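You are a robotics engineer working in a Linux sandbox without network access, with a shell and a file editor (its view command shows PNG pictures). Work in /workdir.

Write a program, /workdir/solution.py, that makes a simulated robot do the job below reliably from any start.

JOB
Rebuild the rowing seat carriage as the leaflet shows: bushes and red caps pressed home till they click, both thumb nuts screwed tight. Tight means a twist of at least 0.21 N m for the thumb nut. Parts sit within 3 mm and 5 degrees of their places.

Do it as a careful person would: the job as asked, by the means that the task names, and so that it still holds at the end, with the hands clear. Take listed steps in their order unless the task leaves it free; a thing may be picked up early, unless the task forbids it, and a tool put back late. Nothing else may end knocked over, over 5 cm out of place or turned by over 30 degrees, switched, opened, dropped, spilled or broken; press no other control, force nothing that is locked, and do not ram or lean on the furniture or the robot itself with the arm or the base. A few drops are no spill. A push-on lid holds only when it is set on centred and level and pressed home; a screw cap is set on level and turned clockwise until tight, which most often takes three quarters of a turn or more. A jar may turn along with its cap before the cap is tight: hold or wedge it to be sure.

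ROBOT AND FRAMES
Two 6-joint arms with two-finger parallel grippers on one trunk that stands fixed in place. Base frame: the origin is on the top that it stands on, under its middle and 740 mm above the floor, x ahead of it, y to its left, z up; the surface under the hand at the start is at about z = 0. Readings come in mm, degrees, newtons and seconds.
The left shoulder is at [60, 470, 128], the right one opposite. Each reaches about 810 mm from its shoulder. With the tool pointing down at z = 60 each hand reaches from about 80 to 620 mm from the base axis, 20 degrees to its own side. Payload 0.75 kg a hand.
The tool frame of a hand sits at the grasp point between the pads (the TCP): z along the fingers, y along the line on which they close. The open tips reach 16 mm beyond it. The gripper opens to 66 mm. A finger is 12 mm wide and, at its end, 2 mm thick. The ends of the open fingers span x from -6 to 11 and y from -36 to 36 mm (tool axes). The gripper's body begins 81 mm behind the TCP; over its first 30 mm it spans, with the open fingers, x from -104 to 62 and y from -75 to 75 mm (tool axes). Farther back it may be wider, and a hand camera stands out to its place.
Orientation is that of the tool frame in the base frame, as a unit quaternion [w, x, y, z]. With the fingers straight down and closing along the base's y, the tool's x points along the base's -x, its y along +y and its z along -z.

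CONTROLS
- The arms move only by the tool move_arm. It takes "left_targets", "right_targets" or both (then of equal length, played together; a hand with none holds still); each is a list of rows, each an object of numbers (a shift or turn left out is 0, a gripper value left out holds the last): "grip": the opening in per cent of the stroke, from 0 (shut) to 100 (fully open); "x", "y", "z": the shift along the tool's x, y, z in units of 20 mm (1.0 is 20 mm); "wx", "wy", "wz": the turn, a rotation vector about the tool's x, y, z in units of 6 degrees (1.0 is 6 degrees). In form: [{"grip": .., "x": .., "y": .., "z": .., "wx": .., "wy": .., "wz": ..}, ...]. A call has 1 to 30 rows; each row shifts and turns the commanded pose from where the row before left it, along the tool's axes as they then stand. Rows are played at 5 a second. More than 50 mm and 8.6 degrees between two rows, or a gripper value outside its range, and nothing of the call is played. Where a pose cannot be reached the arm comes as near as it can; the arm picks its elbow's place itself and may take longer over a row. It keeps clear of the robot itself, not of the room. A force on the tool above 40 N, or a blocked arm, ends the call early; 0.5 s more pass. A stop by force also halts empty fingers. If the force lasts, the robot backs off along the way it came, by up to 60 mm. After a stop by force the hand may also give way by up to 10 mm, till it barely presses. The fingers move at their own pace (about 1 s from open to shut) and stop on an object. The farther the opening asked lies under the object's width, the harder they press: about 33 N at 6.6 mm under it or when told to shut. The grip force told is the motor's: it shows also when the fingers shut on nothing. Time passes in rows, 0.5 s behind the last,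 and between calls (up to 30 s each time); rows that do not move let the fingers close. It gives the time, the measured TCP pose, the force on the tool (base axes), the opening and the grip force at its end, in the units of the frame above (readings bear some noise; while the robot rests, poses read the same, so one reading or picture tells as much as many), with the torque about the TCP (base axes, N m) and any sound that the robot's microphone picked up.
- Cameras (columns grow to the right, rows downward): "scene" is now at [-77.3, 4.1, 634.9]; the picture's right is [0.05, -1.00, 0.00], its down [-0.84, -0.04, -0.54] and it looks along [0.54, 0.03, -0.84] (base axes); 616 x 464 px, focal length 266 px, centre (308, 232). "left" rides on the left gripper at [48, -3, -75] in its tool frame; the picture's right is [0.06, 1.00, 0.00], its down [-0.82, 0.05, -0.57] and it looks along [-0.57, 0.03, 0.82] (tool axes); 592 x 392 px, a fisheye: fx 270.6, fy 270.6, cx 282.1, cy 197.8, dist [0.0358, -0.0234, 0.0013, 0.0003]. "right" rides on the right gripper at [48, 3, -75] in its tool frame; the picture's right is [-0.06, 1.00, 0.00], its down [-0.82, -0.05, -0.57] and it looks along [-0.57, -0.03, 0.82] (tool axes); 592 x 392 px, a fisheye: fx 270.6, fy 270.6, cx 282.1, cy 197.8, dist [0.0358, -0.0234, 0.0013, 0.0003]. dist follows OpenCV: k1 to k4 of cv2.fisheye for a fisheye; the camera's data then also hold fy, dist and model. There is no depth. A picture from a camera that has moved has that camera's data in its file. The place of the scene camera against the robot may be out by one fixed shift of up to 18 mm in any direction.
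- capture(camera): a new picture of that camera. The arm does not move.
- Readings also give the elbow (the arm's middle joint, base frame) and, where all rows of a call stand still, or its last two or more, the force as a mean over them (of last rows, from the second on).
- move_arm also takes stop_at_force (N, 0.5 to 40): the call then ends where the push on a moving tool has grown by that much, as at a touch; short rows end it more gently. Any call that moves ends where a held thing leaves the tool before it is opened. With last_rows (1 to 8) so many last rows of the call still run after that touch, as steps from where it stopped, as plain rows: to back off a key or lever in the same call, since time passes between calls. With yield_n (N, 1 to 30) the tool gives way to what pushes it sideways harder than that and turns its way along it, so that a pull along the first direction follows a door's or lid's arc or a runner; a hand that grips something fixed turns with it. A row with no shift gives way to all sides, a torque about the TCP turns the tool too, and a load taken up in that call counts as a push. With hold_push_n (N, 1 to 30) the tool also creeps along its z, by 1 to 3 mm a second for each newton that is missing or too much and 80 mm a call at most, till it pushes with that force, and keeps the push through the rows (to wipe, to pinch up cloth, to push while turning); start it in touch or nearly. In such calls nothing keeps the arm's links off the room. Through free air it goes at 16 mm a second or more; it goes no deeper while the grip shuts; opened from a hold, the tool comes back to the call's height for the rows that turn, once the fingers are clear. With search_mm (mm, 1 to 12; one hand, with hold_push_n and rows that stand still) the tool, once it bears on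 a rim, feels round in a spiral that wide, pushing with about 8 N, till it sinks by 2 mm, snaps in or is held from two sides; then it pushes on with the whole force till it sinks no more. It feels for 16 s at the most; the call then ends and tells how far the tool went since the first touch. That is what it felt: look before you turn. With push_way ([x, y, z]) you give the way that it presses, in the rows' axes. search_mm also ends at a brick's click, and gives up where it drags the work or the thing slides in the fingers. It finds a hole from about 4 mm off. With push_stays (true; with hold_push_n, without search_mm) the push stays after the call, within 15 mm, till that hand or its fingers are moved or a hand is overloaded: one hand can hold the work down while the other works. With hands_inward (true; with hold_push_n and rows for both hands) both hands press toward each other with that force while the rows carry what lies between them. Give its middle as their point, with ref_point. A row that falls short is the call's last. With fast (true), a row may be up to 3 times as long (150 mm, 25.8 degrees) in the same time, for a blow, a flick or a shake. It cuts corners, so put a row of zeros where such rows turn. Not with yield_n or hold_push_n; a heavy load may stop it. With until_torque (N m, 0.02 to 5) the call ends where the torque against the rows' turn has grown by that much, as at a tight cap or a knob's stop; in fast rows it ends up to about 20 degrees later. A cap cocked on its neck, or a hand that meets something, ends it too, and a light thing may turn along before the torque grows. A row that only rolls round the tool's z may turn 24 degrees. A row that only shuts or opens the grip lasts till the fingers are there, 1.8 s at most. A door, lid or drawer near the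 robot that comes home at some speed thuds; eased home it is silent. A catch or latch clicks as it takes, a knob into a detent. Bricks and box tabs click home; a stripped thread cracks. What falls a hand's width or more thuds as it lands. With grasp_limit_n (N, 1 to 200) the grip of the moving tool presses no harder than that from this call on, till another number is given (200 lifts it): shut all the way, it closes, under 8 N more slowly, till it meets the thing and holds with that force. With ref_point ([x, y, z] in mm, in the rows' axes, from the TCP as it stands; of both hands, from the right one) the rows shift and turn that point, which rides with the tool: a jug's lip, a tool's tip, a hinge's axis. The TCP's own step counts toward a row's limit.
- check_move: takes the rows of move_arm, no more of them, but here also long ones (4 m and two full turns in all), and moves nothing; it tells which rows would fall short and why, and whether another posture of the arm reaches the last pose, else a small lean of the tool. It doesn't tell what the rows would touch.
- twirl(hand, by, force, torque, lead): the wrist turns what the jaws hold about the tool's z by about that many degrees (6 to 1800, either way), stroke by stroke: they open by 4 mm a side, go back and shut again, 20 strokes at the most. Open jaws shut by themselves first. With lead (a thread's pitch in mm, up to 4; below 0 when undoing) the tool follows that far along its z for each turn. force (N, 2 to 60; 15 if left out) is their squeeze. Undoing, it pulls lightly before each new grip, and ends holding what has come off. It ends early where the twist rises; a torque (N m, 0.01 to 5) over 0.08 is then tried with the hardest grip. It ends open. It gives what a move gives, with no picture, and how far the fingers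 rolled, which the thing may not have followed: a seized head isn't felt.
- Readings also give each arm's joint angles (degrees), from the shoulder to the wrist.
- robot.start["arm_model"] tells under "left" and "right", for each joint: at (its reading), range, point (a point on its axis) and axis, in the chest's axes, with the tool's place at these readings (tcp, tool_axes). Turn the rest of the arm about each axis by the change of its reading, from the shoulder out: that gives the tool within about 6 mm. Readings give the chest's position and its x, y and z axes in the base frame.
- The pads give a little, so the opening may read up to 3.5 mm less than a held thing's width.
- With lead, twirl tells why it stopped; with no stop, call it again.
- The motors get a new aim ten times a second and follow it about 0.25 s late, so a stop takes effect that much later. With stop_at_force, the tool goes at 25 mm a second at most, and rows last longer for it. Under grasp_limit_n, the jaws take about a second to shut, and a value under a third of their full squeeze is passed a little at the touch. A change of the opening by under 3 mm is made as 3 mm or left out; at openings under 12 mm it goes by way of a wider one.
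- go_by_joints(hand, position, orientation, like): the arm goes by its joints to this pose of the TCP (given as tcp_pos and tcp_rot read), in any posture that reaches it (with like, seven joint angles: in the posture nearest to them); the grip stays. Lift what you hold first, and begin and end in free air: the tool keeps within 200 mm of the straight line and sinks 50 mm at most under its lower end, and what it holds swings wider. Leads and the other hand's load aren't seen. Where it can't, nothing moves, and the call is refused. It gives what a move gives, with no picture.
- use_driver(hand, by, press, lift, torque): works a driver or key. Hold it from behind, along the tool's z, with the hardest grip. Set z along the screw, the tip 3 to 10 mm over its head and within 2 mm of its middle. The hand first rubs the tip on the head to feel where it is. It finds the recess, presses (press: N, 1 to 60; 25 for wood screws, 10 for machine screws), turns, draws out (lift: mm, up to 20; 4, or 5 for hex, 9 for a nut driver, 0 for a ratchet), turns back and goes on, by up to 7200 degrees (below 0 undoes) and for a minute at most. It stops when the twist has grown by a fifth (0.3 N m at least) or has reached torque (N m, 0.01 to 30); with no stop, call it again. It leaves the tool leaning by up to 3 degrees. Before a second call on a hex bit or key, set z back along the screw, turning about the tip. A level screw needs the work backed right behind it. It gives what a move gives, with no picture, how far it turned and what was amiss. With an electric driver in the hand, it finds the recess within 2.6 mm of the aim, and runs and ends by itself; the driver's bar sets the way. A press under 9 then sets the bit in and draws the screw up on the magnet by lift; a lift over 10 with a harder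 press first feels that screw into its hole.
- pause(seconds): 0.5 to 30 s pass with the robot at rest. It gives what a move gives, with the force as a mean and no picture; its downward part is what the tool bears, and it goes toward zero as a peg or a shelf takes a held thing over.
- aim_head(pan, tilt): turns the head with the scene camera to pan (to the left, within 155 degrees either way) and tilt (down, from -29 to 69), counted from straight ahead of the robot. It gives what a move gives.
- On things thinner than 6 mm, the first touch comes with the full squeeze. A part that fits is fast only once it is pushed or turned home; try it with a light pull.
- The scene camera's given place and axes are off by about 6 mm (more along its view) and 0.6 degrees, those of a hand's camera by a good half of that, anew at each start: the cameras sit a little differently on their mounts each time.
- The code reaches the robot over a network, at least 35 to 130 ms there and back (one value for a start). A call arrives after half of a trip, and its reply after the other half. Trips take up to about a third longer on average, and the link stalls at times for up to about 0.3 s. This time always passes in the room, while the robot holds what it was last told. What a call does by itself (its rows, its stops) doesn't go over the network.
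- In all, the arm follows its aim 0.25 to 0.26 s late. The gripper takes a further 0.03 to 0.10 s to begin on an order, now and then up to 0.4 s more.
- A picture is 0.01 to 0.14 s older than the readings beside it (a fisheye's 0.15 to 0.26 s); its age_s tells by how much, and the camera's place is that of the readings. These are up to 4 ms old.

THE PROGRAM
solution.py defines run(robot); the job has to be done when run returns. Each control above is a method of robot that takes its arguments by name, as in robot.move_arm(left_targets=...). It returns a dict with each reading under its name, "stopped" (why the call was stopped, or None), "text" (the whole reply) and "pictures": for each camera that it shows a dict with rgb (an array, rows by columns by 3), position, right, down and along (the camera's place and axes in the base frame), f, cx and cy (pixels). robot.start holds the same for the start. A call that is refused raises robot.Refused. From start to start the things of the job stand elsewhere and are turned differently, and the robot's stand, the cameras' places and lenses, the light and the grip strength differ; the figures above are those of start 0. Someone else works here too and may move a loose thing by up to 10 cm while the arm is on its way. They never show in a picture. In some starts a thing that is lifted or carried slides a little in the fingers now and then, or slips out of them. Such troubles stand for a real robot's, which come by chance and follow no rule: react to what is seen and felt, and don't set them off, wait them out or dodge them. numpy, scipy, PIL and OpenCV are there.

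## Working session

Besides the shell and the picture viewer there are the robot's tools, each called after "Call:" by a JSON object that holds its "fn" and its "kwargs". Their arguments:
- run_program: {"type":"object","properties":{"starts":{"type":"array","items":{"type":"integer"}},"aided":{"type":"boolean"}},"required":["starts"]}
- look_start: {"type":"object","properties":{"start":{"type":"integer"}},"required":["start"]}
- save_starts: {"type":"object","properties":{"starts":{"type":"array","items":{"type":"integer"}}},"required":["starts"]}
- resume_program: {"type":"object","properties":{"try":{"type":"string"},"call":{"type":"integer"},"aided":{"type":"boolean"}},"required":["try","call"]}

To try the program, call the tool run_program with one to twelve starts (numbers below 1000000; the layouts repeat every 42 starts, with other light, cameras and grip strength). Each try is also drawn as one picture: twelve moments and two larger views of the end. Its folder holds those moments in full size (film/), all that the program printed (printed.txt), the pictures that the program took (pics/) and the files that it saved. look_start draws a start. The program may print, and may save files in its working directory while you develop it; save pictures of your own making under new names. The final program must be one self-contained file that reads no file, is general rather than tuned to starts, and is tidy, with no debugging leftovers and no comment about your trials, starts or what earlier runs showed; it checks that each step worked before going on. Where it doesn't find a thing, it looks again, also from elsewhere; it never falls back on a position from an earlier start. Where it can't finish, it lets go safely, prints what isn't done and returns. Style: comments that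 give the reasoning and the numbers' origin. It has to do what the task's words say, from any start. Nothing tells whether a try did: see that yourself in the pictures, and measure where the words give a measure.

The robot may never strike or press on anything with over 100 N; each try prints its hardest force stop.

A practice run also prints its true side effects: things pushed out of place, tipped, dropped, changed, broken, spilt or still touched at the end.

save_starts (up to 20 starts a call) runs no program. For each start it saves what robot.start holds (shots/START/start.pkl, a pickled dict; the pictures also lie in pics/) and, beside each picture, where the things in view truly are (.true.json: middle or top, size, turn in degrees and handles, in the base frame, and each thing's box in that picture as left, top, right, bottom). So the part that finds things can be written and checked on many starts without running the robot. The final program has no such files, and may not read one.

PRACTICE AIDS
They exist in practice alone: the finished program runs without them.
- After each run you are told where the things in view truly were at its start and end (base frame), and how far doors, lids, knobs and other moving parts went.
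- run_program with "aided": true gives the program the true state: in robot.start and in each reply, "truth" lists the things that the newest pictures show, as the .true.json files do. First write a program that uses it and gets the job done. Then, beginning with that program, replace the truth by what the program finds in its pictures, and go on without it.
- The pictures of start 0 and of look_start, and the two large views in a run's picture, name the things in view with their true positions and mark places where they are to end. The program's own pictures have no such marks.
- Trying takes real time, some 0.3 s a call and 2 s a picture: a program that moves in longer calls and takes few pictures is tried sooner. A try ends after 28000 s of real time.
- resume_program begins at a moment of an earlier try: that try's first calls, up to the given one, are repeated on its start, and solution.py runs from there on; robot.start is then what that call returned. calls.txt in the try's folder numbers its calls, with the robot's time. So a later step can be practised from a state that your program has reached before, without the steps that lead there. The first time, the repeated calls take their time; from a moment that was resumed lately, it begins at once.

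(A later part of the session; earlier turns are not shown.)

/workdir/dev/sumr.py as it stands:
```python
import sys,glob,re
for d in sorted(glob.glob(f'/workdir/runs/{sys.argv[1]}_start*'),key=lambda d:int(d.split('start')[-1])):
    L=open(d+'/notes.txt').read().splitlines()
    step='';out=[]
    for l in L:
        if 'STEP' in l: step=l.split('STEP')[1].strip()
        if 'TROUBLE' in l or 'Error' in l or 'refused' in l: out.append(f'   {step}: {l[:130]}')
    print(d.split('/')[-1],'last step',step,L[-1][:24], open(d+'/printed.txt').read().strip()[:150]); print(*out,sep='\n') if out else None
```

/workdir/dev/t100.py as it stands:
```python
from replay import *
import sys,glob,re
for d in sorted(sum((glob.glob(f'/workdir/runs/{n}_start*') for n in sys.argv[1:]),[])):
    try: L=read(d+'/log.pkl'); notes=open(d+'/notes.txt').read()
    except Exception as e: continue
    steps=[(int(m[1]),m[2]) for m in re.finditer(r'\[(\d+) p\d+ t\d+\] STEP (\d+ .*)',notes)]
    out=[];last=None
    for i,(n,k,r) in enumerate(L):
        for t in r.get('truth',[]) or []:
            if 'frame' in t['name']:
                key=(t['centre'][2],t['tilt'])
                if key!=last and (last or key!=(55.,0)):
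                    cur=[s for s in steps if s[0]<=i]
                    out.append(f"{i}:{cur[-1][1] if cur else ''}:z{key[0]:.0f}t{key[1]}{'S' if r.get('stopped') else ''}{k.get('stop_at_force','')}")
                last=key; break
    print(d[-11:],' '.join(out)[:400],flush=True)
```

Call:
{"fn": "run_program", "kwargs": {"starts": [88,89,91,92,93,94,97,99,100,101,102,103], "aided": true}}

```text
start 88: the program ran to its end; ended at 974 s after 583 calls; force stops 0; side effects: none; picture: runs/033_start88/film.png
truly, at the start (base frame, mm): side plate middle [363.0, -373.0, 23.0], turned 85.0 degrees; spacer ring middle [490.0, 247.0, 4.0], turned -12.0 degrees; seat roller middle [269.0, 234.0, 25.0], turned 67.0 degrees; guide roller middle [331.0, 297.0, 11.0], turned 174.0 degrees; spacer sleeve middle [470.0, 183.0, 20.0], turned -100.0 degrees; spacer ring middle [455.0, 309.0, 4.0], turned -85.0 degrees; seat roller middle [394.0, 156.0, 25.0], turned 70.0 degrees; guide roller middle [361.0, 81.0, 11.0], turned -160.0 degrees; spacer sleeve middle [254.0, 75.0, 20.0], turned 38.0 degrees; bronze bush middle [240.0, 149.0, 8.0], turned -128.0 degrees; thumb nut middle [171.0, -279.0, 13.0], turned -126.0 degrees; push cap middle [199.0, -108.0, 8.0], turned -25.0 degrees; bronze bush middle [198.0, 6.0, 8.0], turned 168.0 degrees; thumb nut middle [212.0, -223.0, 13.0], turned -112.0 degrees; push cap middle [194.0, -333.0, 8.0], turned 8.0 degrees; carriage frame middle [317.0, -80.0, 55.0], turned -90.0 degrees
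truly, at the end (base frame, mm): side plate middle [317.0, -79.0, 102.0], turned -90.0 degrees; spacer ring middle [330.0, -150.0, 32.0], turned -59.0 degrees; seat roller middle [329.0, -150.0, 61.0], turned 42.0 degrees; guide roller middle [280.0, -116.0, 39.0], turned 74.0 degrees; spacer sleeve middle [280.0, -115.0, 70.0], turned -155.0 degrees; seat roller middle [330.0, -9.0, 61.0], turned -84.0 degrees; guide roller middle [280.0, -44.0, 39.0], turned 119.0 degrees; spacer sleeve middle [280.0, -44.0, 70.0], turned 72.0 degrees; bronze bush middle [329.0, -150.0, 82.0], turned -115.0 degrees; thumb nut middle [330.0, -150.0, 107.0], turned -31.0 degrees; push cap middle [280.0, -116.0, 103.0], turned -65.0 degrees; thumb nut middle [330.0, -10.0, 107.0], turned 92.0 degrees; push cap middle [280.0, -44.0, 103.0], turned -79.0 degrees; yellow plate middle [405.0, 472.0, 59.0], turned 93.0 degrees; green plate middle [405.0, 564.0, 65.0], turned -97.0 degrees; blue plate middle [405.0, 380.0, 53.0], turned 91.0 degrees

start 89: the program ran to its end; ended at 1011 s after 613 calls; force stops 0; side effects: none; picture: runs/033_start89/film.png
truly, at the start (base frame, mm): side plate middle [365.0, -420.0, 22.0], turned -67.0 degrees; spacer ring middle [133.0, 281.0, 4.0], turned 164.0 degrees; seat roller middle [403.0, 265.0, 25.0], turned -153.0 degrees; guide roller middle [406.0, 191.0, 11.0], turned -45.0 degrees; spacer sleeve middle [472.0, -81.0, 20.0], turned -13.0 degrees; spacer ring middle [137.0, 24.0, 4.0], turned -143.0 degrees; seat roller middle [405.0, 102.0, 25.0], turned -41.0 degrees; guide roller middle [64.0, 219.0, 11.0], turned 139.0 degrees; spacer sleeve middle [424.0, 32.0, 20.0], turned -175.0 degrees; bronze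 bush middle [257.0, 347.0, 8.0], turned 84.0 degrees; thumb nut middle [470.0, 12.0, 13.0], turned -34.0 degrees; push cap middle [560.0, -343.0, 8.0], turned -96.0 degrees; bronze bush middle [495.0, 317.0, 8.0], turned 1.0 degrees; thumb nut middle [473.0, -128.0, 13.0], turned 50.0 degrees; push cap middle [120.0, -296.0, 8.0], turned -5.0 degrees; carriage frame middle [317.0, -80.0, 55.0], turned -90.0 degrees
truly, at the end (base frame, mm): side plate middle [317.0, -80.0, 102.0], turned -90.0 degrees; seat roller middle [330.0, -151.0, 61.0], turned -151.0 degrees; guide roller middle [281.0, -116.0, 39.0], turned -154.0 degrees; spacer sleeve middle [281.0, -44.0, 70.0], turned -11.0 degrees; seat roller middle [330.0, -10.0, 61.0], turned 142.0 degrees; guide roller middle [280.0, -45.0, 39.0], turned 110.0 degrees; spacer sleeve middle [280.0, -116.0, 70.0], turned 121.0 degrees; bronze bush middle [330.0, -151.0, 82.0], turned 71.0 degrees; thumb nut middle [330.0, -150.0, 107.0], turned -164.0 degrees; push cap middle [280.0, -116.0, 103.0], turned -125.0 degrees; thumb nut middle [330.0, -10.0, 107.0], turned -91.0 degrees; push cap middle [280.0, -44.0, 103.0], turned -110.0 degrees; yellow plate middle [405.0, 472.0, 59.0], turned 93.0 degrees; green plate middle [405.0, 564.0, 65.0], turned -97.0 degrees; blue plate middle [405.0, 380.0, 53.0], turned 91.0 degrees; star nut middle [405.0, 426.0, 38.0], turned 0.0 degrees

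start 91: the program ran to its end; ended at 1182 s after 688 calls; force stops 0; side effects: none; picture: runs/033_start91/film.png
truly, at the start (base frame, mm): side plate middle [289.0, -448.0, 19.0], turned -57.0 degrees; spacer ring middle [376.0, 254.0, 4.0], turned -118.0 degrees; seat roller middle [221.0, 356.0, 25.0], turned -64.0 degrees; guide roller middle [98.0, 198.0, 11.0], turned -73.0 degrees; spacer sleeve middle [189.0, 252.0, 20.0], turned -159.0 degrees; spacer ring middle [195.0, -35.0, 4.0], turned 0.0 degrees; seat roller middle [448.0, -6.0, 25.0], turned -12.0 degrees; guide roller middle [618.0, 270.0, 11.0], turned -99.0 degrees; spacer sleeve middle [383.0, 99.0, 20.0], turned 140.0 degrees; bronze bush middle [398.0, 183.0, 8.0], turned 61.0 degrees; thumb nut middle [213.0, -138.0, 13.0], turned -22.0 degrees; push cap middle [241.0, -491.0, 8.0], turned -105.0 degrees; bronze bush middle [263.0, 204.0, 8.0], turned 30.0 degrees; thumb nut middle [119.0, -39.0, 13.0], turned 124.0 degrees; push cap middle [176.0, -302.0, 8.0], turned -108.0 degrees; carriage frame middle [317.0, -80.0, 55.0], turned -90.0 degrees
truly, at the end (base frame, mm): side plate middle [317.0, -80.0, 102.0], turned -90.0 degrees; spacer ring middle [330.0, -150.0, 32.0], turned -118.0 degrees; seat roller middle [330.0, -10.0, 61.0], turned -179.0 degrees; guide roller middle [280.0, -45.0, 39.0], turned -105.0 degrees; spacer sleeve middle [280.0, -45.0, 70.0], turned 128.0 degrees; seat roller middle [330.0, -150.0, 61.0], turned 73.0 degrees; guide roller middle [280.0, -116.0, 39.0], turned 131.0 degrees; spacer sleeve middle [280.0, -116.0, 70.0], turned -6.0 degrees; thumb nut middle [330.0, -150.0, 107.0], turned 107.0 degrees; push cap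 middle [280.0, -116.0, 103.0], turned -41.0 degrees; thumb nut middle [330.0, -10.0, 107.0], turned -44.0 degrees; push cap middle [280.0, -44.0, 103.0], turned 166.0 degrees; yellow plate middle [405.0, 472.0, 59.0], turned 93.0 degrees; green plate middle [405.0, 564.0, 65.0], turned -98.0 degrees; blue plate middle [405.0, 380.0, 53.0], turned 90.0 degrees; star nut middle [405.0, 426.0, 38.0], turned 0.0 degrees

start 92: the program ran to its end; ended at 914 s after 540 calls; force stops 0; side effects: none; picture: runs/033_start92/film.png
truly, at the start (base frame, mm): side plate middle [491.0, -429.0, 20.0], turned 23.0 degrees; spacer ring middle [352.0, 226.0, 4.0], turned 110.0 degrees; seat roller middle [474.0, -97.0, 25.0], turned 7.0 degrees; guide roller middle [393.0, 158.0, 11.0], turned -64.0 degrees; spacer sleeve middle [322.0, 39.0, 20.0], turned -17.0 degrees; spacer ring middle [466.0, 70.0, 4.0], turned 65.0 degrees; seat roller middle [103.0, 107.0, 25.0], turned 121.0 degrees; guide roller middle [421.0, 262.0, 11.0], turned 144.0 degrees; spacer sleeve middle [426.0, -42.0, 20.0], turned 111.0 degrees; bronze bush middle [329.0, 88.0, 8.0], turned -101.0 degrees; thumb nut middle [457.0, -165.0, 13.0], turned 147.0 degrees; push cap middle [199.0, -234.0, 8.0], turned -157.0 degrees; bronze bush middle [620.0, 216.0, 8.0], turned 19.0 degrees; thumb nut middle [336.0, -267.0, 13.0], turned 168.0 degrees; push cap middle [366.0, -422.0, 8.0], turned -16.0 degrees; carriage frame middle [317.0, -80.0, 55.0], turned -90.0 degrees
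truly, at the end (base frame, mm): side plate middle [317.0, -80.0, 102.0], turned -90.0 degrees; seat roller middle [329.0, -151.0, 61.0], turned -41.0 degrees; guide roller middle [280.0, -117.0, 39.0], turned -173.0 degrees; spacer sleeve middle [280.0, -117.0, 70.0], turned -62.0 degrees; seat roller middle [329.0, -11.0, 61.0], turned 106.0 degrees; guide roller middle [279.0, -45.0, 39.0], turned 26.0 degrees; bronze bush middle [329.0, -11.0, 82.0], turned 89.0 degrees; thumb nut middle [330.0, -150.0, 107.0], turned -73.0 degrees; push cap middle [280.0, -44.0, 103.0], turned 99.0 degrees; thumb nut middle [330.0, -10.0, 107.0], turned 90.0 degrees; push cap middle [280.0, -116.0, 103.0], turned 28.0 degrees; yellow plate middle [405.0, 472.0, 59.0], turned 93.0 degrees; green plate middle [405.0, 564.0, 65.0], turned -97.0 degrees; blue plate middle [405.0, 380.0, 53.0], turned 91.0 degrees; star nut middle [405.0, 426.0, 38.0], turned 0.0 degrees; rubber washer middle [405.0, 518.0, 36.0], turned 90.0 degrees

start 93: the program ran to its end; ended at 902 s after 549 calls; force stops 0; side effects: none; picture: runs/033_start93/film.png
truly, at the start (base frame, mm): side plate middle [299.0, -437.0, 19.0], turned -3.0 degrees; spacer ring middle [280.0, 150.0, 4.0], turned 51.0 degrees; seat roller middle [327.0, -260.0, 25.0], turned -164.0 degrees; guide roller middle [104.0, 8.0, 11.0], turned -4.0 degrees; spacer sleeve middle [331.0, 115.0, 20.0], turned 33.0 degrees; spacer ring middle [292.0, 53.0, 4.0], turned 96.0 degrees; seat roller middle [470.0, -1.0, 25.0], turned -45.0 degrees; guide roller middle [377.0, 181.0, 11.0], turned -15.0 degrees; spacer sleeve middle [438.0, -188.0, 20.0], turned -93.0 degrees; bronze bush middle [514.0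, 269.0, 8.0], turned -90.0 degrees; thumb nut middle [636.0, -318.0, 13.0], turned -27.0 degrees; push cap middle [82.0, -162.0, 8.0], turned 133.0 degrees; bronze bush middle [453.0, 243.0, 8.0], turned 40.0 degrees; thumb nut middle [126.0, -145.0, 13.0], turned -2.0 degrees; push cap middle [488.0, -208.0, 8.0], turned 35.0 degrees; carriage frame middle [317.0, -80.0, 55.0], turned -90.0 degrees
truly, at the end (base frame, mm): side plate middle [316.0, -80.0, 102.0], turned -90.0 degrees; spacer ring middle [329.0, -150.0, 32.0], turned 62.0 degrees; guide roller middle [279.0, -44.0, 39.0], turned -34.0 degrees; spacer sleeve middle [280.0, -116.0, 70.0], turned -1.0 degrees; seat roller middle [329.0, -150.0, 61.0], turned 10.0 degrees; guide roller middle [279.0, -116.0, 39.0], turned -123.0 degrees; spacer sleeve middle [280.0, -44.0, 70.0], turned -166.0 degrees; thumb nut middle [330.0, -150.0, 107.0], turned -118.0 degrees; push cap middle [280.0, -44.0, 103.0], turned 14.0 degrees; thumb nut middle [330.0, -10.0, 107.0], turned -180.0 degrees; push cap middle [280.0, -116.0, 103.0], turned -110.0 degrees; yellow plate middle [405.0, 472.0, 59.0], turned 93.0 degrees; green plate middle [405.0, 564.0, 65.0], turned -97.0 degrees; blue plate middle [405.0, 380.0, 53.0], turned 91.0 degrees; star nut middle [405.0, 426.0, 38.0], turned 0.0 degrees; rubber washer middle [405.0, 518.0, 36.0], turned 90.0 degrees

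start 94: the program ran to its end; ended at 988 s after 581 calls; force stops 0; side effects: none; picture: runs/033_start94/film.png
truly, at the start (base frame, mm): side plate middle [400.0, -451.0, 24.0], turned 105.0 degrees; spacer ring middle [139.0, -96.0, 4.0], turned 152.0 degrees; seat roller middle [169.0, -292.0, 25.0], turned 152.0 degrees; guide roller middle [474.0, 220.0, 11.0], turned 10.0 degrees; spacer sleeve middle [162.0, 282.0, 20.0], turned 94.0 degrees; spacer ring middle [386.0, 136.0, 4.0], turned 171.0 degrees; seat roller middle [443.0, -19.0, 25.0], turned 166.0 degrees; guide roller middle [133.0, 15.0, 11.0], turned 97.0 degrees; spacer sleeve middle [302.0, 247.0, 20.0], turned 50.0 degrees; bronze bush middle [188.0, -57.0, 8.0], turned 89.0 degrees; thumb nut middle [102.0, -343.0, 13.0], turned -148.0 degrees; push cap middle [252.0, -330.0, 8.0], turned -56.0 degrees; bronze bush middle [620.0, 162.0, 8.0], turned 11.0 degrees; thumb nut middle [447.0, -166.0, 13.0], turned 178.0 degrees; push cap middle [171.0, -356.0, 8.0], turned 4.0 degrees; carriage frame middle [317.0, -130.0, 55.0], turned -90.0 degrees
truly, at the end (base frame, mm): side plate middle [317.0, -131.0, 102.0], turned -90.0 degrees; seat roller middle [330.0, -60.0, 61.0], turned -1.0 degrees; guide roller middle [280.0, -165.0, 39.0], turned 25.0 degrees; seat roller middle [330.0, -200.0, 61.0], turned -141.0 degrees; guide roller middle [280.0, -94.0, 39.0], turned 21.0 degrees; spacer sleeve middle [280.0, -166.0, 70.0], turned -14.0 degrees; bronze bush middle [330.0, -60.0, 82.0], turned -76.0 degrees; thumb nut middle [330.0, -60.0, 107.0], turned 90.0 degrees; push cap middle [280.0, -94.0, 103.0], turned -131.0 degrees; thumb nut middle [330.0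, -200.0, 107.0], turned -72.0 degrees; push cap middle [280.0, -166.0, 103.0], turned 5.0 degrees; dumbbell bar middle [255.0, 680.0, 92.0], turned -90.0 degrees; green plate middle [405.0, 514.0, 65.0], turned -98.0 degrees; yellow plate middle [405.0, 422.0, 59.0], turned 93.0 degrees; rubber washer middle [405.0, 468.0, 36.0], turned 90.0 degrees; white plate middle [405.0, 560.0, 48.0], turned -90.0 degrees

start 97: the program ran to its end; ended at 958 s after 575 calls; force stops 0; side effects: none; picture: runs/033_start97/film.png
truly, at the start (base frame, mm): side plate middle [377.0, -301.0, 24.0], turned -16.0 degrees; spacer ring middle [373.0, 80.0, 4.0], turned -90.0 degrees; seat roller middle [391.0, 207.0, 25.0], turned 169.0 degrees; guide roller middle [183.0, 84.0, 11.0], turned -28.0 degrees; spacer sleeve middle [291.0, 272.0, 20.0], turned 18.0 degrees; spacer ring middle [467.0, -75.0, 4.0], turned 81.0 degrees; seat roller middle [86.0, 166.0, 25.0], turned -147.0 degrees; guide roller middle [196.0, -9.0, 11.0], turned 124.0 degrees; spacer sleeve middle [369.0, 129.0, 20.0], turned 168.0 degrees; bronze bush middle [478.0, 220.0, 8.0], turned 4.0 degrees; thumb nut middle [188.0, -204.0, 13.0], turned -82.0 degrees; push cap middle [305.0, -350.0, 8.0], turned 126.0 degrees; bronze bush middle [195.0, -127.0, 8.0], turned -16.0 degrees; thumb nut middle [173.0, -347.0, 13.0], turned -171.0 degrees; push cap middle [139.0, -240.0, 8.0], turned -168.0 degrees; carriage frame middle [317.0, -80.0, 55.0], turned -90.0 degrees
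truly, at the end (base frame, mm): side plate middle [316.0, -79.0, 102.0], turned -90.0 degrees; spacer ring middle [329.0, -150.0, 32.0], turned -116.0 degrees; seat roller middle [330.0, -10.0, 61.0], turned 29.0 degrees; guide roller middle [279.0, -115.0, 39.0], turned -119.0 degrees; spacer sleeve middle [280.0, -44.0, 70.0], turned -119.0 degrees; seat roller middle [330.0, -150.0, 61.0], turned -139.0 degrees; guide roller middle [280.0, -43.0, 39.0], turned 64.0 degrees; spacer sleeve middle [280.0, -116.0, 70.0], turned 132.0 degrees; bronze bush middle [330.0, -150.0, 82.0], turned -40.0 degrees; thumb nut middle [330.0, -150.0, 107.0], turned 13.0 degrees; push cap middle [280.0, -116.0, 103.0], turned 158.0 degrees; thumb nut middle [330.0, -10.0, 107.0], turned 45.0 degrees; push cap middle [280.0, -44.0, 103.0], turned 86.0 degrees; yellow plate middle [405.0, 472.0, 59.0], turned 93.0 degrees; green plate middle [405.0, 564.0, 65.0], turned -98.0 degrees; blue plate middle [405.0, 380.0, 53.0], turned 90.0 degrees

start 99: the program ran to its end; ended at 983 s after 593 calls; force stops 0; side effects: none; picture: runs/033_start99/film.png
truly, at the start (base frame, mm): side plate middle [447.0, -487.0, 20.0], turned 30.0 degrees; spacer ring middle [448.0, 144.0, 4.0], turned 105.0 degrees; seat roller middle [296.0, 46.0, 25.0], turned 65.0 degrees; guide roller middle [417.0, 192.0, 11.0], turned 96.0 degrees; spacer sleeve middle [152.0, 181.0, 20.0], turned -145.0 degrees; spacer ring middle [342.0, 219.0, 4.0], turned 73.0 degrees; seat roller middle [315.0, -300.0, 25.0], turned -162.0 degrees; guide roller middle [53.0, 114.0, 11.0], turned 101.0 degrees; spacer sleeve middle [165.0, 131.0, 20.0], turned -83.0 degrees; bronze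 bush middle [313.0, 156.0, 8.0], turned 25.0 degrees; thumb nut middle [151.0, -114.0, 13.0], turned -99.0 degrees; push cap middle [267.0, -406.0, 8.0], turned 23.0 degrees; bronze bush middle [438.0, -14.0, 8.0], turned -120.0 degrees; thumb nut middle [144.0, -371.0, 13.0], turned -60.0 degrees; push cap middle [208.0, -451.0, 8.0], turned -84.0 degrees; carriage frame middle [317.0, -130.0, 55.0], turned -90.0 degrees
truly, at the end (base frame, mm): side plate middle [317.0, -129.0, 102.0], turned -90.0 degrees; guide roller middle [281.0, -165.0, 39.0], turned 90.0 degrees; spacer sleeve middle [280.0, -166.0, 70.0], turned 170.0 degrees; seat roller middle [330.0, -199.0, 61.0], turned -107.0 degrees; guide roller middle [280.0, -93.0, 39.0], turned 59.0 degrees; spacer sleeve middle [281.0, -93.0, 70.0], turned 158.0 degrees; thumb nut middle [330.0, -60.0, 107.0], turned 89.0 degrees; push cap middle [280.0, -94.0, 103.0], turned -37.0 degrees; thumb nut middle [330.0, -200.0, 107.0], turned 84.0 degrees; push cap middle [280.0, -166.0, 103.0], turned -39.0 degrees; dumbbell bar middle [255.0, 680.0, 92.0], turned -90.0 degrees; green plate middle [405.0, 514.0, 65.0], turned -98.0 degrees; yellow plate middle [405.0, 422.0, 59.0], turned 93.0 degrees; rubber washer middle [405.0, 468.0, 36.0], turned 90.0 degrees; white plate middle [405.0, 560.0, 48.0], turned -90.0 degrees; star nut middle [405.0, 376.0, 38.0], turned 0.0 degrees

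start 100: the program ran to its end; ended at 1005 s after 609 calls; force stops 0; side effects: none; picture: runs/033_start100/film.png
truly, at the start (base frame, mm): side plate middle [356.0, -416.0, 24.0], turned 8.0 degrees; spacer ring middle [426.0, 178.0, 4.0], turned -65.0 degrees; seat roller middle [-5.0, 119.0, 25.0], turned -119.0 degrees; guide roller middle [232.0, 61.0, 11.0], turned -132.0 degrees; spacer sleeve middle [244.0, 165.0, 20.0], turned -83.0 degrees; spacer ring middle [355.0, -3.0, 4.0], turned 142.0 degrees; seat roller middle [237.0, -298.0, 25.0], turned -13.0 degrees; guide roller middle [288.0, 257.0, 11.0], turned -77.0 degrees; spacer sleeve middle [176.0, 184.0, 20.0], turned 134.0 degrees; bronze bush middle [82.0, 67.0, 8.0], turned -1.0 degrees; thumb nut middle [46.0, -88.0, 13.0], turned -148.0 degrees; push cap middle [177.0, -238.0, 8.0], turned 98.0 degrees; bronze bush middle [474.0, 194.0, 8.0], turned 159.0 degrees; thumb nut middle [78.0, -272.0, 13.0], turned -58.0 degrees; push cap middle [371.0, -203.0, 8.0], turned -81.0 degrees; green plate middle [355.0, 514.0, 65.0], turned -97.0 degrees
truly, at the end (base frame, mm): side plate middle [267.0, -131.0, 102.0], turned -90.0 degrees; seat roller middle [280.0, -201.0, 61.0], turned -50.0 degrees; guide roller middle [230.0, -94.0, 39.0], turned 168.0 degrees; seat roller middle [280.0, -60.0, 61.0], turned -73.0 degrees; guide roller middle [230.0, -166.0, 39.0], turned -73.0 degrees; spacer sleeve middle [230.0, -167.0, 70.0], turned 112.0 degrees; bronze bush middle [280.0, -60.0, 82.0], turned 177.0 degrees; thumb nut middle [280.0, -200.0, 107.0], turned 119.0 degrees; push cap middle [230.0, -94.0, 103.0], turned 49.0 degrees; bronze bush middle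 [280.0, -201.0, 82.0], turned 128.0 degrees; thumb nut middle [280.0, -60.0, 107.0], turned -62.0 degrees; push cap middle [230.0, -166.0, 103.0], turned -110.0 degrees; green plate middle [355.0, 514.0, 65.0], turned -97.0 degrees; yellow plate middle [355.0, 422.0, 59.0], turned 93.0 degrees; dumbbell bar middle [205.0, 680.0, 92.0], turned -90.0 degrees; rubber washer middle [355.0, 468.0, 36.0], turned 90.0 degrees

start 101: the program ran to its end; ended at 1009 s after 635 calls; force stops 0; side effects: none; picture: runs/033_start101/film.png
truly, at the start (base frame, mm): side plate middle [433.0, -354.0, 25.0], turned 95.0 degrees; spacer ring middle [432.0, 118.0, 4.0], turned -160.0 degrees; seat roller middle [309.0, 192.0, 25.0], turned -83.0 degrees; guide roller middle [156.0, 303.0, 11.0], turned 155.0 degrees; spacer sleeve middle [352.0, 71.0, 20.0], turned -85.0 degrees; spacer ring middle [289.0, 64.0, 4.0], turned -115.0 degrees; seat roller middle [224.0, 126.0, 25.0], turned 153.0 degrees; guide roller middle [182.0, 8.0, 11.0], turned 180.0 degrees; spacer sleeve middle [380.0, 265.0, 20.0], turned -51.0 degrees; bronze bush middle [529.0, 194.0, 8.0], turned -122.0 degrees; thumb nut middle [140.0, -85.0, 13.0], turned -103.0 degrees; push cap middle [493.0, -179.0, 8.0], turned 163.0 degrees; bronze bush middle [485.0, 86.0, 8.0], turned -127.0 degrees; thumb nut middle [239.0, -242.0, 13.0], turned 162.0 degrees; push cap middle [258.0, -377.0, 8.0], turned 37.0 degrees; carriage frame middle [317.0, -80.0, 55.0], turned -90.0 degrees
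truly, at the end (base frame, mm): side plate middle [316.0, -80.0, 102.0], turned -90.0 degrees; seat roller middle [329.0, -150.0, 61.0], turned -113.0 degrees; guide roller middle [279.0, -116.0, 39.0], turned 45.0 degrees; spacer sleeve middle [279.0, -116.0, 70.0], turned -135.0 degrees; seat roller middle [329.0, -10.0, 61.0], turned 20.0 degrees; guide roller middle [279.0, -44.0, 39.0], turned 118.0 degrees; spacer sleeve middle [279.0, -44.0, 70.0], turned 161.0 degrees; bronze bush middle [329.0, -10.0, 82.0], turned 71.0 degrees; thumb nut middle [330.0, -151.0, 107.0], turned -28.0 degrees; push cap middle [280.0, -117.0, 103.0], turned 51.0 degrees; thumb nut middle [330.0, -11.0, 107.0], turned 1.0 degrees; push cap middle [280.0, -45.0, 103.0], turned -24.0 degrees; yellow plate middle [405.0, 472.0, 59.0], turned 93.0 degrees; green plate middle [405.0, 564.0, 65.0], turned -98.0 degrees; blue plate middle [405.0, 380.0, 53.0], turned 90.0 degrees; star nut middle [405.0, 426.0, 38.0], turned 0.0 degrees

start 102: the program ran to its end; ended at 1016 s after 618 calls; force stops 0; side effects: none; picture: runs/033_start102/film.png
truly, at the start (base frame, mm): side plate middle [442.0, -330.0, 25.0], turned -88.0 degrees; spacer ring middle [126.0, 159.0, 4.0], turned 32.0 degrees; seat roller middle [331.0, 264.0, 25.0], turned -13.0 degrees; guide roller middle [284.0, 71.0, 11.0], turned 22.0 degrees; spacer sleeve middle [491.0, 196.0, 20.0], turned 85.0 degrees; spacer ring middle [457.0, 58.0, 4.0], turned -37.0 degrees; seat roller middle [155.0, -61.0, 25.0], turned 66.0 degrees; guide roller middle [458.0, -70.0, 11.0], turned -50.0 degrees; spacer sleeve middle [412.0, 245.0, 20.0], turned 106.0 degrees; bronze bush middle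 [562.0, 208.0, 8.0], turned 150.0 degrees; thumb nut middle [271.0, -457.0, 13.0], turned 99.0 degrees; push cap middle [417.0, -192.0, 8.0], turned -113.0 degrees; bronze bush middle [415.0, 118.0, 8.0], turned -148.0 degrees; thumb nut middle [190.0, -255.0, 13.0], turned 96.0 degrees; push cap middle [490.0, -138.0, 8.0], turned 165.0 degrees; carriage frame middle [317.0, -80.0, 55.0], turned -90.0 degrees
truly, at the end (base frame, mm): side plate middle [317.0, -81.0, 102.0], turned -90.0 degrees; seat roller middle [331.0, -10.0, 61.0], turned -126.0 degrees; guide roller middle [280.0, -44.0, 39.0], turned 112.0 degrees; spacer sleeve middle [281.0, -44.0, 70.0], turned -62.0 degrees; seat roller middle [330.0, -150.0, 61.0], turned 117.0 degrees; guide roller middle [280.0, -117.0, 39.0], turned -108.0 degrees; spacer sleeve middle [280.0, -117.0, 70.0], turned 64.0 degrees; thumb nut middle [330.0, -10.0, 107.0], turned -54.0 degrees; push cap middle [280.0, -116.0, 103.0], turned -68.0 degrees; thumb nut middle [331.0, -150.0, 107.0], turned -166.0 degrees; push cap middle [280.0, -44.0, 103.0], turned -1.0 degrees; yellow plate middle [405.0, 472.0, 59.0], turned 93.0 degrees; green plate middle [405.0, 564.0, 65.0], turned -97.0 degrees; blue plate middle [405.0, 380.0, 53.0], turned 91.0 degrees; star nut middle [405.0, 426.0, 38.0], turned 0.0 degrees; rubber washer middle [405.0, 518.0, 36.0], turned 90.0 degrees

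start 103: the program ran to its end; ended at 1090 s after 631 calls; force stops 0; side effects: none; picture: runs/033_start103/film.png
truly, at the start (base frame, mm): side plate middle [396.0, -281.0, 26.0], turned 20.0 degrees; spacer ring middle [295.0, 309.0, 4.0], turned 55.0 degrees; seat roller middle [125.0, 289.0, 25.0], turned -15.0 degrees; guide roller middle [182.0, 88.0, 11.0], turned 64.0 degrees; spacer sleeve middle [457.0, -71.0, 20.0], turned 79.0 degrees; spacer ring middle [283.0, 136.0, 4.0], turned -70.0 degrees; seat roller middle [473.0, 256.0, 25.0], turned -153.0 degrees; guide roller middle [422.0, 133.0, 11.0], turned -130.0 degrees; spacer sleeve middle [480.0, 198.0, 20.0], turned 133.0 degrees; bronze bush middle [299.0, 236.0, 8.0], turned -86.0 degrees; thumb nut middle [215.0, -369.0, 13.0], turned -14.0 degrees; push cap middle [324.0, -299.0, 8.0], turned 166.0 degrees; bronze bush middle [471.0, -132.0, 8.0], turned 63.0 degrees; thumb nut middle [133.0, -154.0, 13.0], turned -35.0 degrees; push cap middle [350.0, -397.0, 8.0], turned 15.0 degrees; carriage frame middle [317.0, -80.0, 55.0], turned -90.0 degrees
truly, at the end (base frame, mm): side plate middle [317.0, -80.0, 102.0], turned -90.0 degrees; spacer ring middle [330.0, -150.0, 32.0], turned 59.0 degrees; guide roller middle [280.0, -44.0, 39.0], turned -136.0 degrees; spacer sleeve middle [280.0, -44.0, 70.0], turned -16.0 degrees; seat roller middle [330.0, -150.0, 61.0], turned -134.0 degrees; guide roller middle [280.0, -116.0, 39.0], turned 122.0 degrees; spacer sleeve middle [280.0, -116.0, 70.0], turned 74.0 degrees; bronze bush middle [330.0, -150.0, 82.0], turned -90.0 degrees; thumb nut middle [330.0, -10.0, 107.0], turned -138.0 degrees; push cap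 middle [280.0, -116.0, 103.0], turned -179.0 degrees; thumb nut middle [330.0, -150.0, 107.0], turned 46.0 degrees; push cap middle [280.0, -44.0, 103.0], turned -31.0 degrees; yellow plate middle [405.0, 472.0, 59.0], turned 93.0 degrees; green plate middle [405.0, 564.0, 65.0], turned -97.0 degrees; blue plate middle [405.0, 380.0, 53.0], turned 91.0 degrees; star nut middle [405.0, 426.0, 38.0], turned 0.0 degrees
```

```bash
cd /workdir; python3 dev/sumr.py 033; cd dev; python3 t100.py 033
```

```text
033_start88 last step 14 push cap [582 p121 t971]    check 
033_start89 last step 14 push cap [612 p130 t1008]    chec 
033_start91 last step 14 push cap [687 p153 t1178]    chec 
   9 spacer sleeve: [386 p91 t683] TROUBLE stopped in row 7 (left hand): the held thing left the tool; the commanded pose is now the measured one 
   10 side plate: [434 p104 t773] TROUBLE the side plate is no longer where it was 
   10 side plate: [440 p107 t783] TROUBLE the side plate is no longer where it was 
   10 side plate: [446 p110 t793] TROUBLE the side plate is no longer where it was 
   10 side plate: [452 p113 t802] TROUBLE the side plate is no longer where it was 
   10 side plate: [458 p116 t812] TROUBLE the side plate is no longer where it was 
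   10 side plate: [469 p119 t830] TROUBLE the fingers met something above the side plate 
033_start92 last step 14 push cap [539 p119 t910]    check 
   10 side plate: [337 p84 t575] TROUBLE the fingers met something above the side plate 
033_start93 last step 14 push cap [548 p117 t899]    check 
   4 bronze bush: [158 p43 t279] TROUBLE stopped in row 17 (left hand): the held thing left the tool; the commanded pose is now the measured one 
033_start94 last step 14 push cap [580 p123 t984]    check 
033_start97 last step 14 push cap [574 p114 t955]    check 
033_start99 last step 14 push cap [592 p124 t980]    check 
   12 thumb nut: [471 p105 t794] TROUBLE the arm is in its own way 
033_start100 last step 14 push cap [608 p128 t1001]    chec 
   12 thumb nut: [432 p95 t718] TROUBLE the arm is in its own way 
033_start101 last step 14 push cap [634 p118 t1006]    chec 
033_start102 last step 14 push cap [617 p132 t1012]    chec 
   3 seat roller: [145 p40 t264] TROUBLE stopped in row 6 (right hand): the held thing left the tool; the commanded pose is now the measured one 
   12 thumb nut: [470 p107 t792] TROUBLE stopped in row 7 (right hand): the held thing left the tool; the commanded pose is now the measured one 
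033_start103 last step 14 push cap [630 p141 t1086]    chec 
   2 seat roller: [124 p33 t231] TROUBLE stopped in row 8 (right hand): the held thing left the tool; the commanded pose is now the measured one 
   3 seat roller: [184 p50 t349] TROUBLE something is in the way of the seat roller 
   12 thumb nut: [538 p125 t932] TROUBLE the thumb nut has not taken its thread 
33_start100 397:11 thumb nut:z56t0 398:11 thumb nut:z55t0 408:11 thumb nut:z56t0S 415:11 thumb nut:z55t0 463:12 thumb nut:z56t0 464:12 thumb nut:z55t0 468:12 thumb nut:z56t0 469:12 thumb nut:z55t0 473:12 thumb nut:z56t1 474:12 thumb nut:z55t0 483:12 thumb nut:z56t0 484:12 thumb nut:z56t1 485:12 thumb nut:z55t0
33_start101 437:11 thumb nut:z56t0 438:11 thumb nut:z55t0 548:12 thumb nut:z56t1 549:12 thumb nut:z55t0 554:12 thumb nut:z56t1 555:12 thumb nut:z55t0 559:12 thumb nut:z56t0 560:12 thumb nut:z55t0 564:12 thumb nut:z56t0 565:12 thumb nut:z55t0
33_start102 433:11 thumb nut:z56t0 434:11 thumb nut:z55t0 445:11 thumb nut:z56t0 447:11 thumb nut:z55t0 511:12 thumb nut:z56t0 512:12 thumb nut:z55t0 521:12 thumb nut:z56t0 522:12 thumb nut:z55t0
33_start103 461:11 thumb nut:z56t0 462:11 thumb nut:z55t0 468:11 thumb nut:z56t0 469:11 thumb nut:z55t0 473:11 thumb nut:z56t0 474:11 thumb nut:z55t0 483:11 thumb nut:z56t0 484:11 thumb nut:z55t0 576:12 thumb nut:z56t0 577:12 thumb nut:z55t0 581:12 thumb nut:z56t0 582:12 thumb nut:z55t0S
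033_start88 416:11 thumb nut:z56t0 417:11 thumb nut:z55t0 436:11 thumb nut:z56t1 437:11 thumb nut:z55t0 474:12 thumb nut:z56t1 475:12 thumb nut:z55t0 495:12 thumb nut:z56t0 496:12 thumb nut:z55t0
033_start89 456:11 thumb nut:z56t0 457:11 thumb nut:z55t0 461:11 thumb nut:z56t1 462:11 thumb nut:z55t0 471:11 thumb nut:z56t1 475:11 thumb nut:z55t0
033_start91 592:12 thumb nut:z56t0S 594:12 thumb nut:z55t0 601:12 thumb nut:z56t0 602:12 thumb nut:z55t0 607:12 thumb nut:z56t1 608:12 thumb nut:z55t0 618:12 thumb nut:z56t1 619:12 thumb nut:z55t0
033_start92 398:11 thumb nut:z56t0 399:11 thumb nut:z55t0 409:11 thumb nut:z56t0 410:11 thumb nut:z55t0 457:12 thumb nut:z56t1 458:12 thumb nut:z55t0 462:12 thumb nut:z56t0 463:12 thumb nut:z55t0 473:12 thumb nut:z56t0 474:12 thumb nut:z55t0 478:12 thumb nut:z56t0 479:12 thumb nut:z55t0S
033_start93 380:11 thumb nut:z56t1 381:11 thumb nut:z55t0 401:11 thumb nut:z56t0S 403:11 thumb nut:z55t0 456:12 thumb nut:z56t0 457:12 thumb nut:z55t0 466:12 thumb nut:z56t0 467:12 thumb nut:z55t0 471:12 thumb nut:z56t0 472:12 thumb nut:z55t0
033_start94 508:12 thumb nut:z56t0 509:12 thumb nut:z55t0 526:12 thumb nut:z56t0 527:12 thumb nut:z55t0 532:12 thumb nut:z56t0 534:12 thumb nut:z55t0
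033_start97 489:12 thumb nut:z56t0 490:12 thumb nut:z55t0 495:12 thumb nut:z56t1 496:12 thumb nut:z55t0 502:12 thumb nut:z56t1 503:12 thumb nut:z55t0 507:12 thumb nut:z56t0 508:12 thumb nut:z55t0
033_start99 417:11 thumb nut:z56t1 418:11 thumb nut:z55t0 436:11 thumb nut:z56t0 437:11 thumb nut:z55t0 507:12 thumb nut:z56t0 508:12 thumb nut:z55t0 512:12 thumb nut:z56t1 513:12 thumb nut:z55t0 517:12 thumb nut:z56t0 518:12 thumb nut:z55t0 522:12 thumb nut:z57t1 523:12 thumb nut:z55t0
```

```bash
cd /workdir; grep -n "STEP 10" -A 70 runs/033_start91/notes.txt | cut -c1-260 | head -110
```

```text
339:[430 p102 t766] STEP 10 side plate
340-[432 p103 t769]    plate 0.83 [ 288.  -449.1   13.6] [ 6.5  6.6 56.5] 32.31
341-[432 p103 t769]    sees side plate [ 288.  -449.1   13.6] 9 1.00; spacer sleeve [-28.7  28.8   8. ] 90 0.36; spacer sleeve [307. -17.  36.] 90 0.36; spacer sleeve [370.5 375.2   8. ] 90 0.61; spacer sleeve [451.2 374.5   8. ] 90 0.60; spacer sleeve [472.  
342-[432 p103 t769] candidate plate 0.40 -90 0
343-[434 p104 t773]    near 0.48 [-6.2 -2.7  1.2  2.1 -0.1  0.6]
344-[434 p104 t773] TROUBLE the side plate is no longer where it was 
345-[436 p105 t777] loose side plate [ 288. -448.] 0 1.00; push cap [ 174. -306.] 0 0.99; push cap [ 238. -498.] 0 0.93; thumb nut [115. -40.] 0 0.91; thumb nut [ 210. -139.] 0 0.88;
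346-[438 p106 t779]    plate 0.86 [ 288.3 -448.6   13.6] [ 6.3  6.6 56.6] 32.37
347-[438 p106 t779]    sees side plate [ 288.3 -448.6   13.6] 9 1.00;
348-[438 p106 t779] candidate plate 0.40 -90 0
349-[440 p107 t783]    near 0.59 [-6.6 -3.4  0.7  1.3  0.3  1.1]
350-[440 p107 t783] TROUBLE the side plate is no longer where it was 
351-[442 p108 t786] loose side plate [ 288. -448.] 0 1.00; push cap [ 174. -306.] 0 0.99; push cap [ 238. -498.] 0 0.93; thumb nut [115. -40.] 0 0.91; thumb nut [ 210. -139.] 0 0.88;
352-[444 p109 t789]    plate 0.84 [ 288.3 -448.7   13.6] [ 6.3  6.6 56.6] 32.37
353-[444 p109 t789]    sees side plate [ 288.3 -448.7   13.6] 9 1.00;
354-[444 p109 t789] candidate plate 0.40 -90 0
355-[446 p110 t793]    near 0.59 [-6.7 -3.2  0.6  1.1  0.7  1.1]
356-[446 p110 t793] TROUBLE the side plate is no longer where it was 
357-[448 p111 t796] loose side plate [ 288. -448.] 0 1.00; push cap [ 174. -306.] 0 0.99; push cap [ 238. -498.] 0 0.92; thumb nut [115. -40.] 0 0.90; thumb nut [ 210. -139.] 0 0.89;
358-[450 p112 t799]    plate 0.80 [ 288.2 -448.6   13.6] [ 6.3  6.6 56.6] 32.37
359-[450 p112 t799]    sees side plate [ 288.2 -448.6   13.6] 9 1.00;
360-[450 p112 t799] candidate plate 0.40 -90 0
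361-[452 p113 t802]    near 0.59 [-6.6 -3.1  0.9  1.4  0.2  1. ]
362-[452 p113 t802] TROUBLE the side plate is no longer where it was 
363-[454 p114 t806] loose side plate [ 288. -448.] 0 1.00; push cap [ 174. -306.] 0 0.99; push cap [ 239. -498.] 0 0.93; thumb nut [115. -40.] 0 0.91; thumb nut [ 210. -139.] 0 0.89;
364-[456 p115 t809]    plate 0.84 [ 287.5 -448.7   13. ] [ 6.5  6.5 56.6] 32.53
365-[456 p115 t809]    sees side plate [ 287.5 -448.7   13. ] 9 1.00;
366-[456 p115 t809] candidate plate 0.40 -90 0
367-[458 p116 t812]    near 0.56 [-6.  -2.6  0.5  0.4  1.4  0.9]
368-[458 p116 t812] TROUBLE the side plate is no longer where it was 
369-[460 p117 t816] loose side plate [ 288. -448.] 0 1.00; push cap [ 174. -306.] 0 0.99; push cap [ 238. -498.] 0 0.92; thumb nut [115. -40.] 0 0.91; thumb nut [ 210. -139.] 0 0.89;
370-[462 p118 t818]    plate 0.84 [ 288.3 -448.6   13.7] [ 6.1  6.5 56.6] 32.37
371-[462 p118 t818]    sees side plate [ 288.3 -448.6   13.7] 9 1.00;
372-[462 p118 t818] candidate plate 0.40 -90 0
373-[464 p119 t822]    near 0.63 [-6.2 -2.7 -0.1  0.4  1.6  1.3]
374-[465 p119 t824]    settle [-0.4 -1.6  4. ] [ 0.9 -0.6 -0.6]
375-[466 p119 t825]    settle [4.7 0.1 4.2] [ 1.4 -1.6  0.4]
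376-[467 p119 t826]    settle [1.5 0.3 3. ] [ 1.4 -0.6 -0.1]
377-[468 p119 t828]    reach [-0.9 -0.7 -4.7] [ 1.8 -1.2 -0. ] [-0.1, 0.0, 3.9] stopp
378-[469 p119 t830]    reach [-1.  -0.8 -4.4] [ 1.8 -1.6 -0.2] [-1.8, 0.2, 5.2] 
379-[469 p119 t830] TROUBLE the fingers met something above the side plate 
380-[473 p120 t836] loose side plate [ 288. -448.] 0 1.00; push cap [ 174. -306.] 0 0.99; push cap [ 238. -498.] 0 0.93; thumb nut [115. -40.] 0 0.91; thumb nut [ 210. -139.] 0 0.89;
381-[475 p121 t838]    plate 0.84 [ 288.6 -448.5   13.7] [ 6.3  6.5 56.6] 32.31
382-[475 p121 t838]    sees side plate [ 288.6 -448.5   13.7] 9 1.00;
383-[475 p121 t838] candidate plate 0.40 -90 0
384-[477 p122 t842]    near 0.88 [-4.  -1.1  4.2  2.3 -0.2  0.6]
385-[478 p122 t844]    settle [4.2 2.6 0.5] [ 1.  -0.1  0.1]
386-[479 p122 t845]    settle [-0.1  0.3 -1.8] [ 0.1  1.5 -0.1]
387-[480 p122 t847]    reach [ 0.4  2.1 -1. ] [ 1.1 -1.   0.9] [-0.2, -0.7, 1.1] 
388-[481 p122 t848]    grip 3.50 32.70 [-0.3, 0.0, 4.7]
389-[482 p122 t850]    lifted [0. 0. 0.] 3.50 [0.2, 0.3, -4.4]
390-[483 p123 t850]    load side plate 0.77 [  4.4 -57.   23.5] [ -0.7  -0.9 -57.3] 3.50
391-[485 p124 t854]    load side plate 0.90 [  4.5 -56.8  23.4] [ -0.8  -1.2 -57.3] 3.50
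392-[485 p124 t854]    frame right 1.00 34 [ 1.7 -0.2  0.5  0.  -0.2  0.2]
393-[486 p124 t857]    settle [-0.5  4.6 -6.6] [ 0.2  1.1 -0.1]
394-[487 p124 t859]    settle [-1.9 -2.  -3.6] [-1.  1. -0.]
395-[488 p124 t860]    settle [ 0.2  0.9 -2. ] [-0.2  0.2 -0.2]
396-[489 p125 t860]    load side plate 0.88 [  4.7 -56.7  23.1] [ -0.7  -1.3 -57.3] 3.50
397-[490 p125 t862]    settle [1.6 3.1 4.2] [ 0.8 -0.4 -0.2]
398-[491 p125 t863]    settle [ 0.8  0.3 -6.4] [-1.1  0.6  0.4]
399-[492 p125 t864]    settle [ 0.4  0.7 -1.4] [-0.7  0.4 -0.2]
400-[493 p125 t866]    reach [-0.6 -0.8 -3.3] [ 0.1 -0.5  0.4] [-2.2, -4.3, 2.2] 
401-[494 p126 t866]    load side plate 0.90 [  4.5 -56.9  22.8] [ -1.   -0.4 -57.3] 3.50
402-[497 p127 t870]    check 0.75 [ 0.4  1.1  1.3  0.4 -0.5 -0.3]
403-[497 p127 t870]    check 0.71 [ 0.5  0.7  1.9  0.3 -0.9 -0.3]
404-[499 p128 t875] loose push cap [ 238. -496.] 0 1.00; push cap [ 174. -306.] 0 0.98; thumb nut [115. -40.] 0 0.90; thumb nut [ 210. -139.] 0 0.89;
405-[499 p128 t875] STEP 11 thumb nut
406-[499 p128 t875] candidate thumb nut 0.35 right [ 210.5 -139.2   12.5] [0. 0. 1.] 0.89 -9.48 0
407-[501 p129 t880]    sees thumb nut [ 211.2 -140.8   12.5] 0 0.67;
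408-[501 p129 t880] candidate thumb nut -7.78 right [ 211.2 -140.8   12.5] [0. 0. 1.] 0.67 -9.69 0
409-[503 p130 t881]    near 0.91 [ -0.2  -1.1  -1.1   0.   -0.  -22.1]
```

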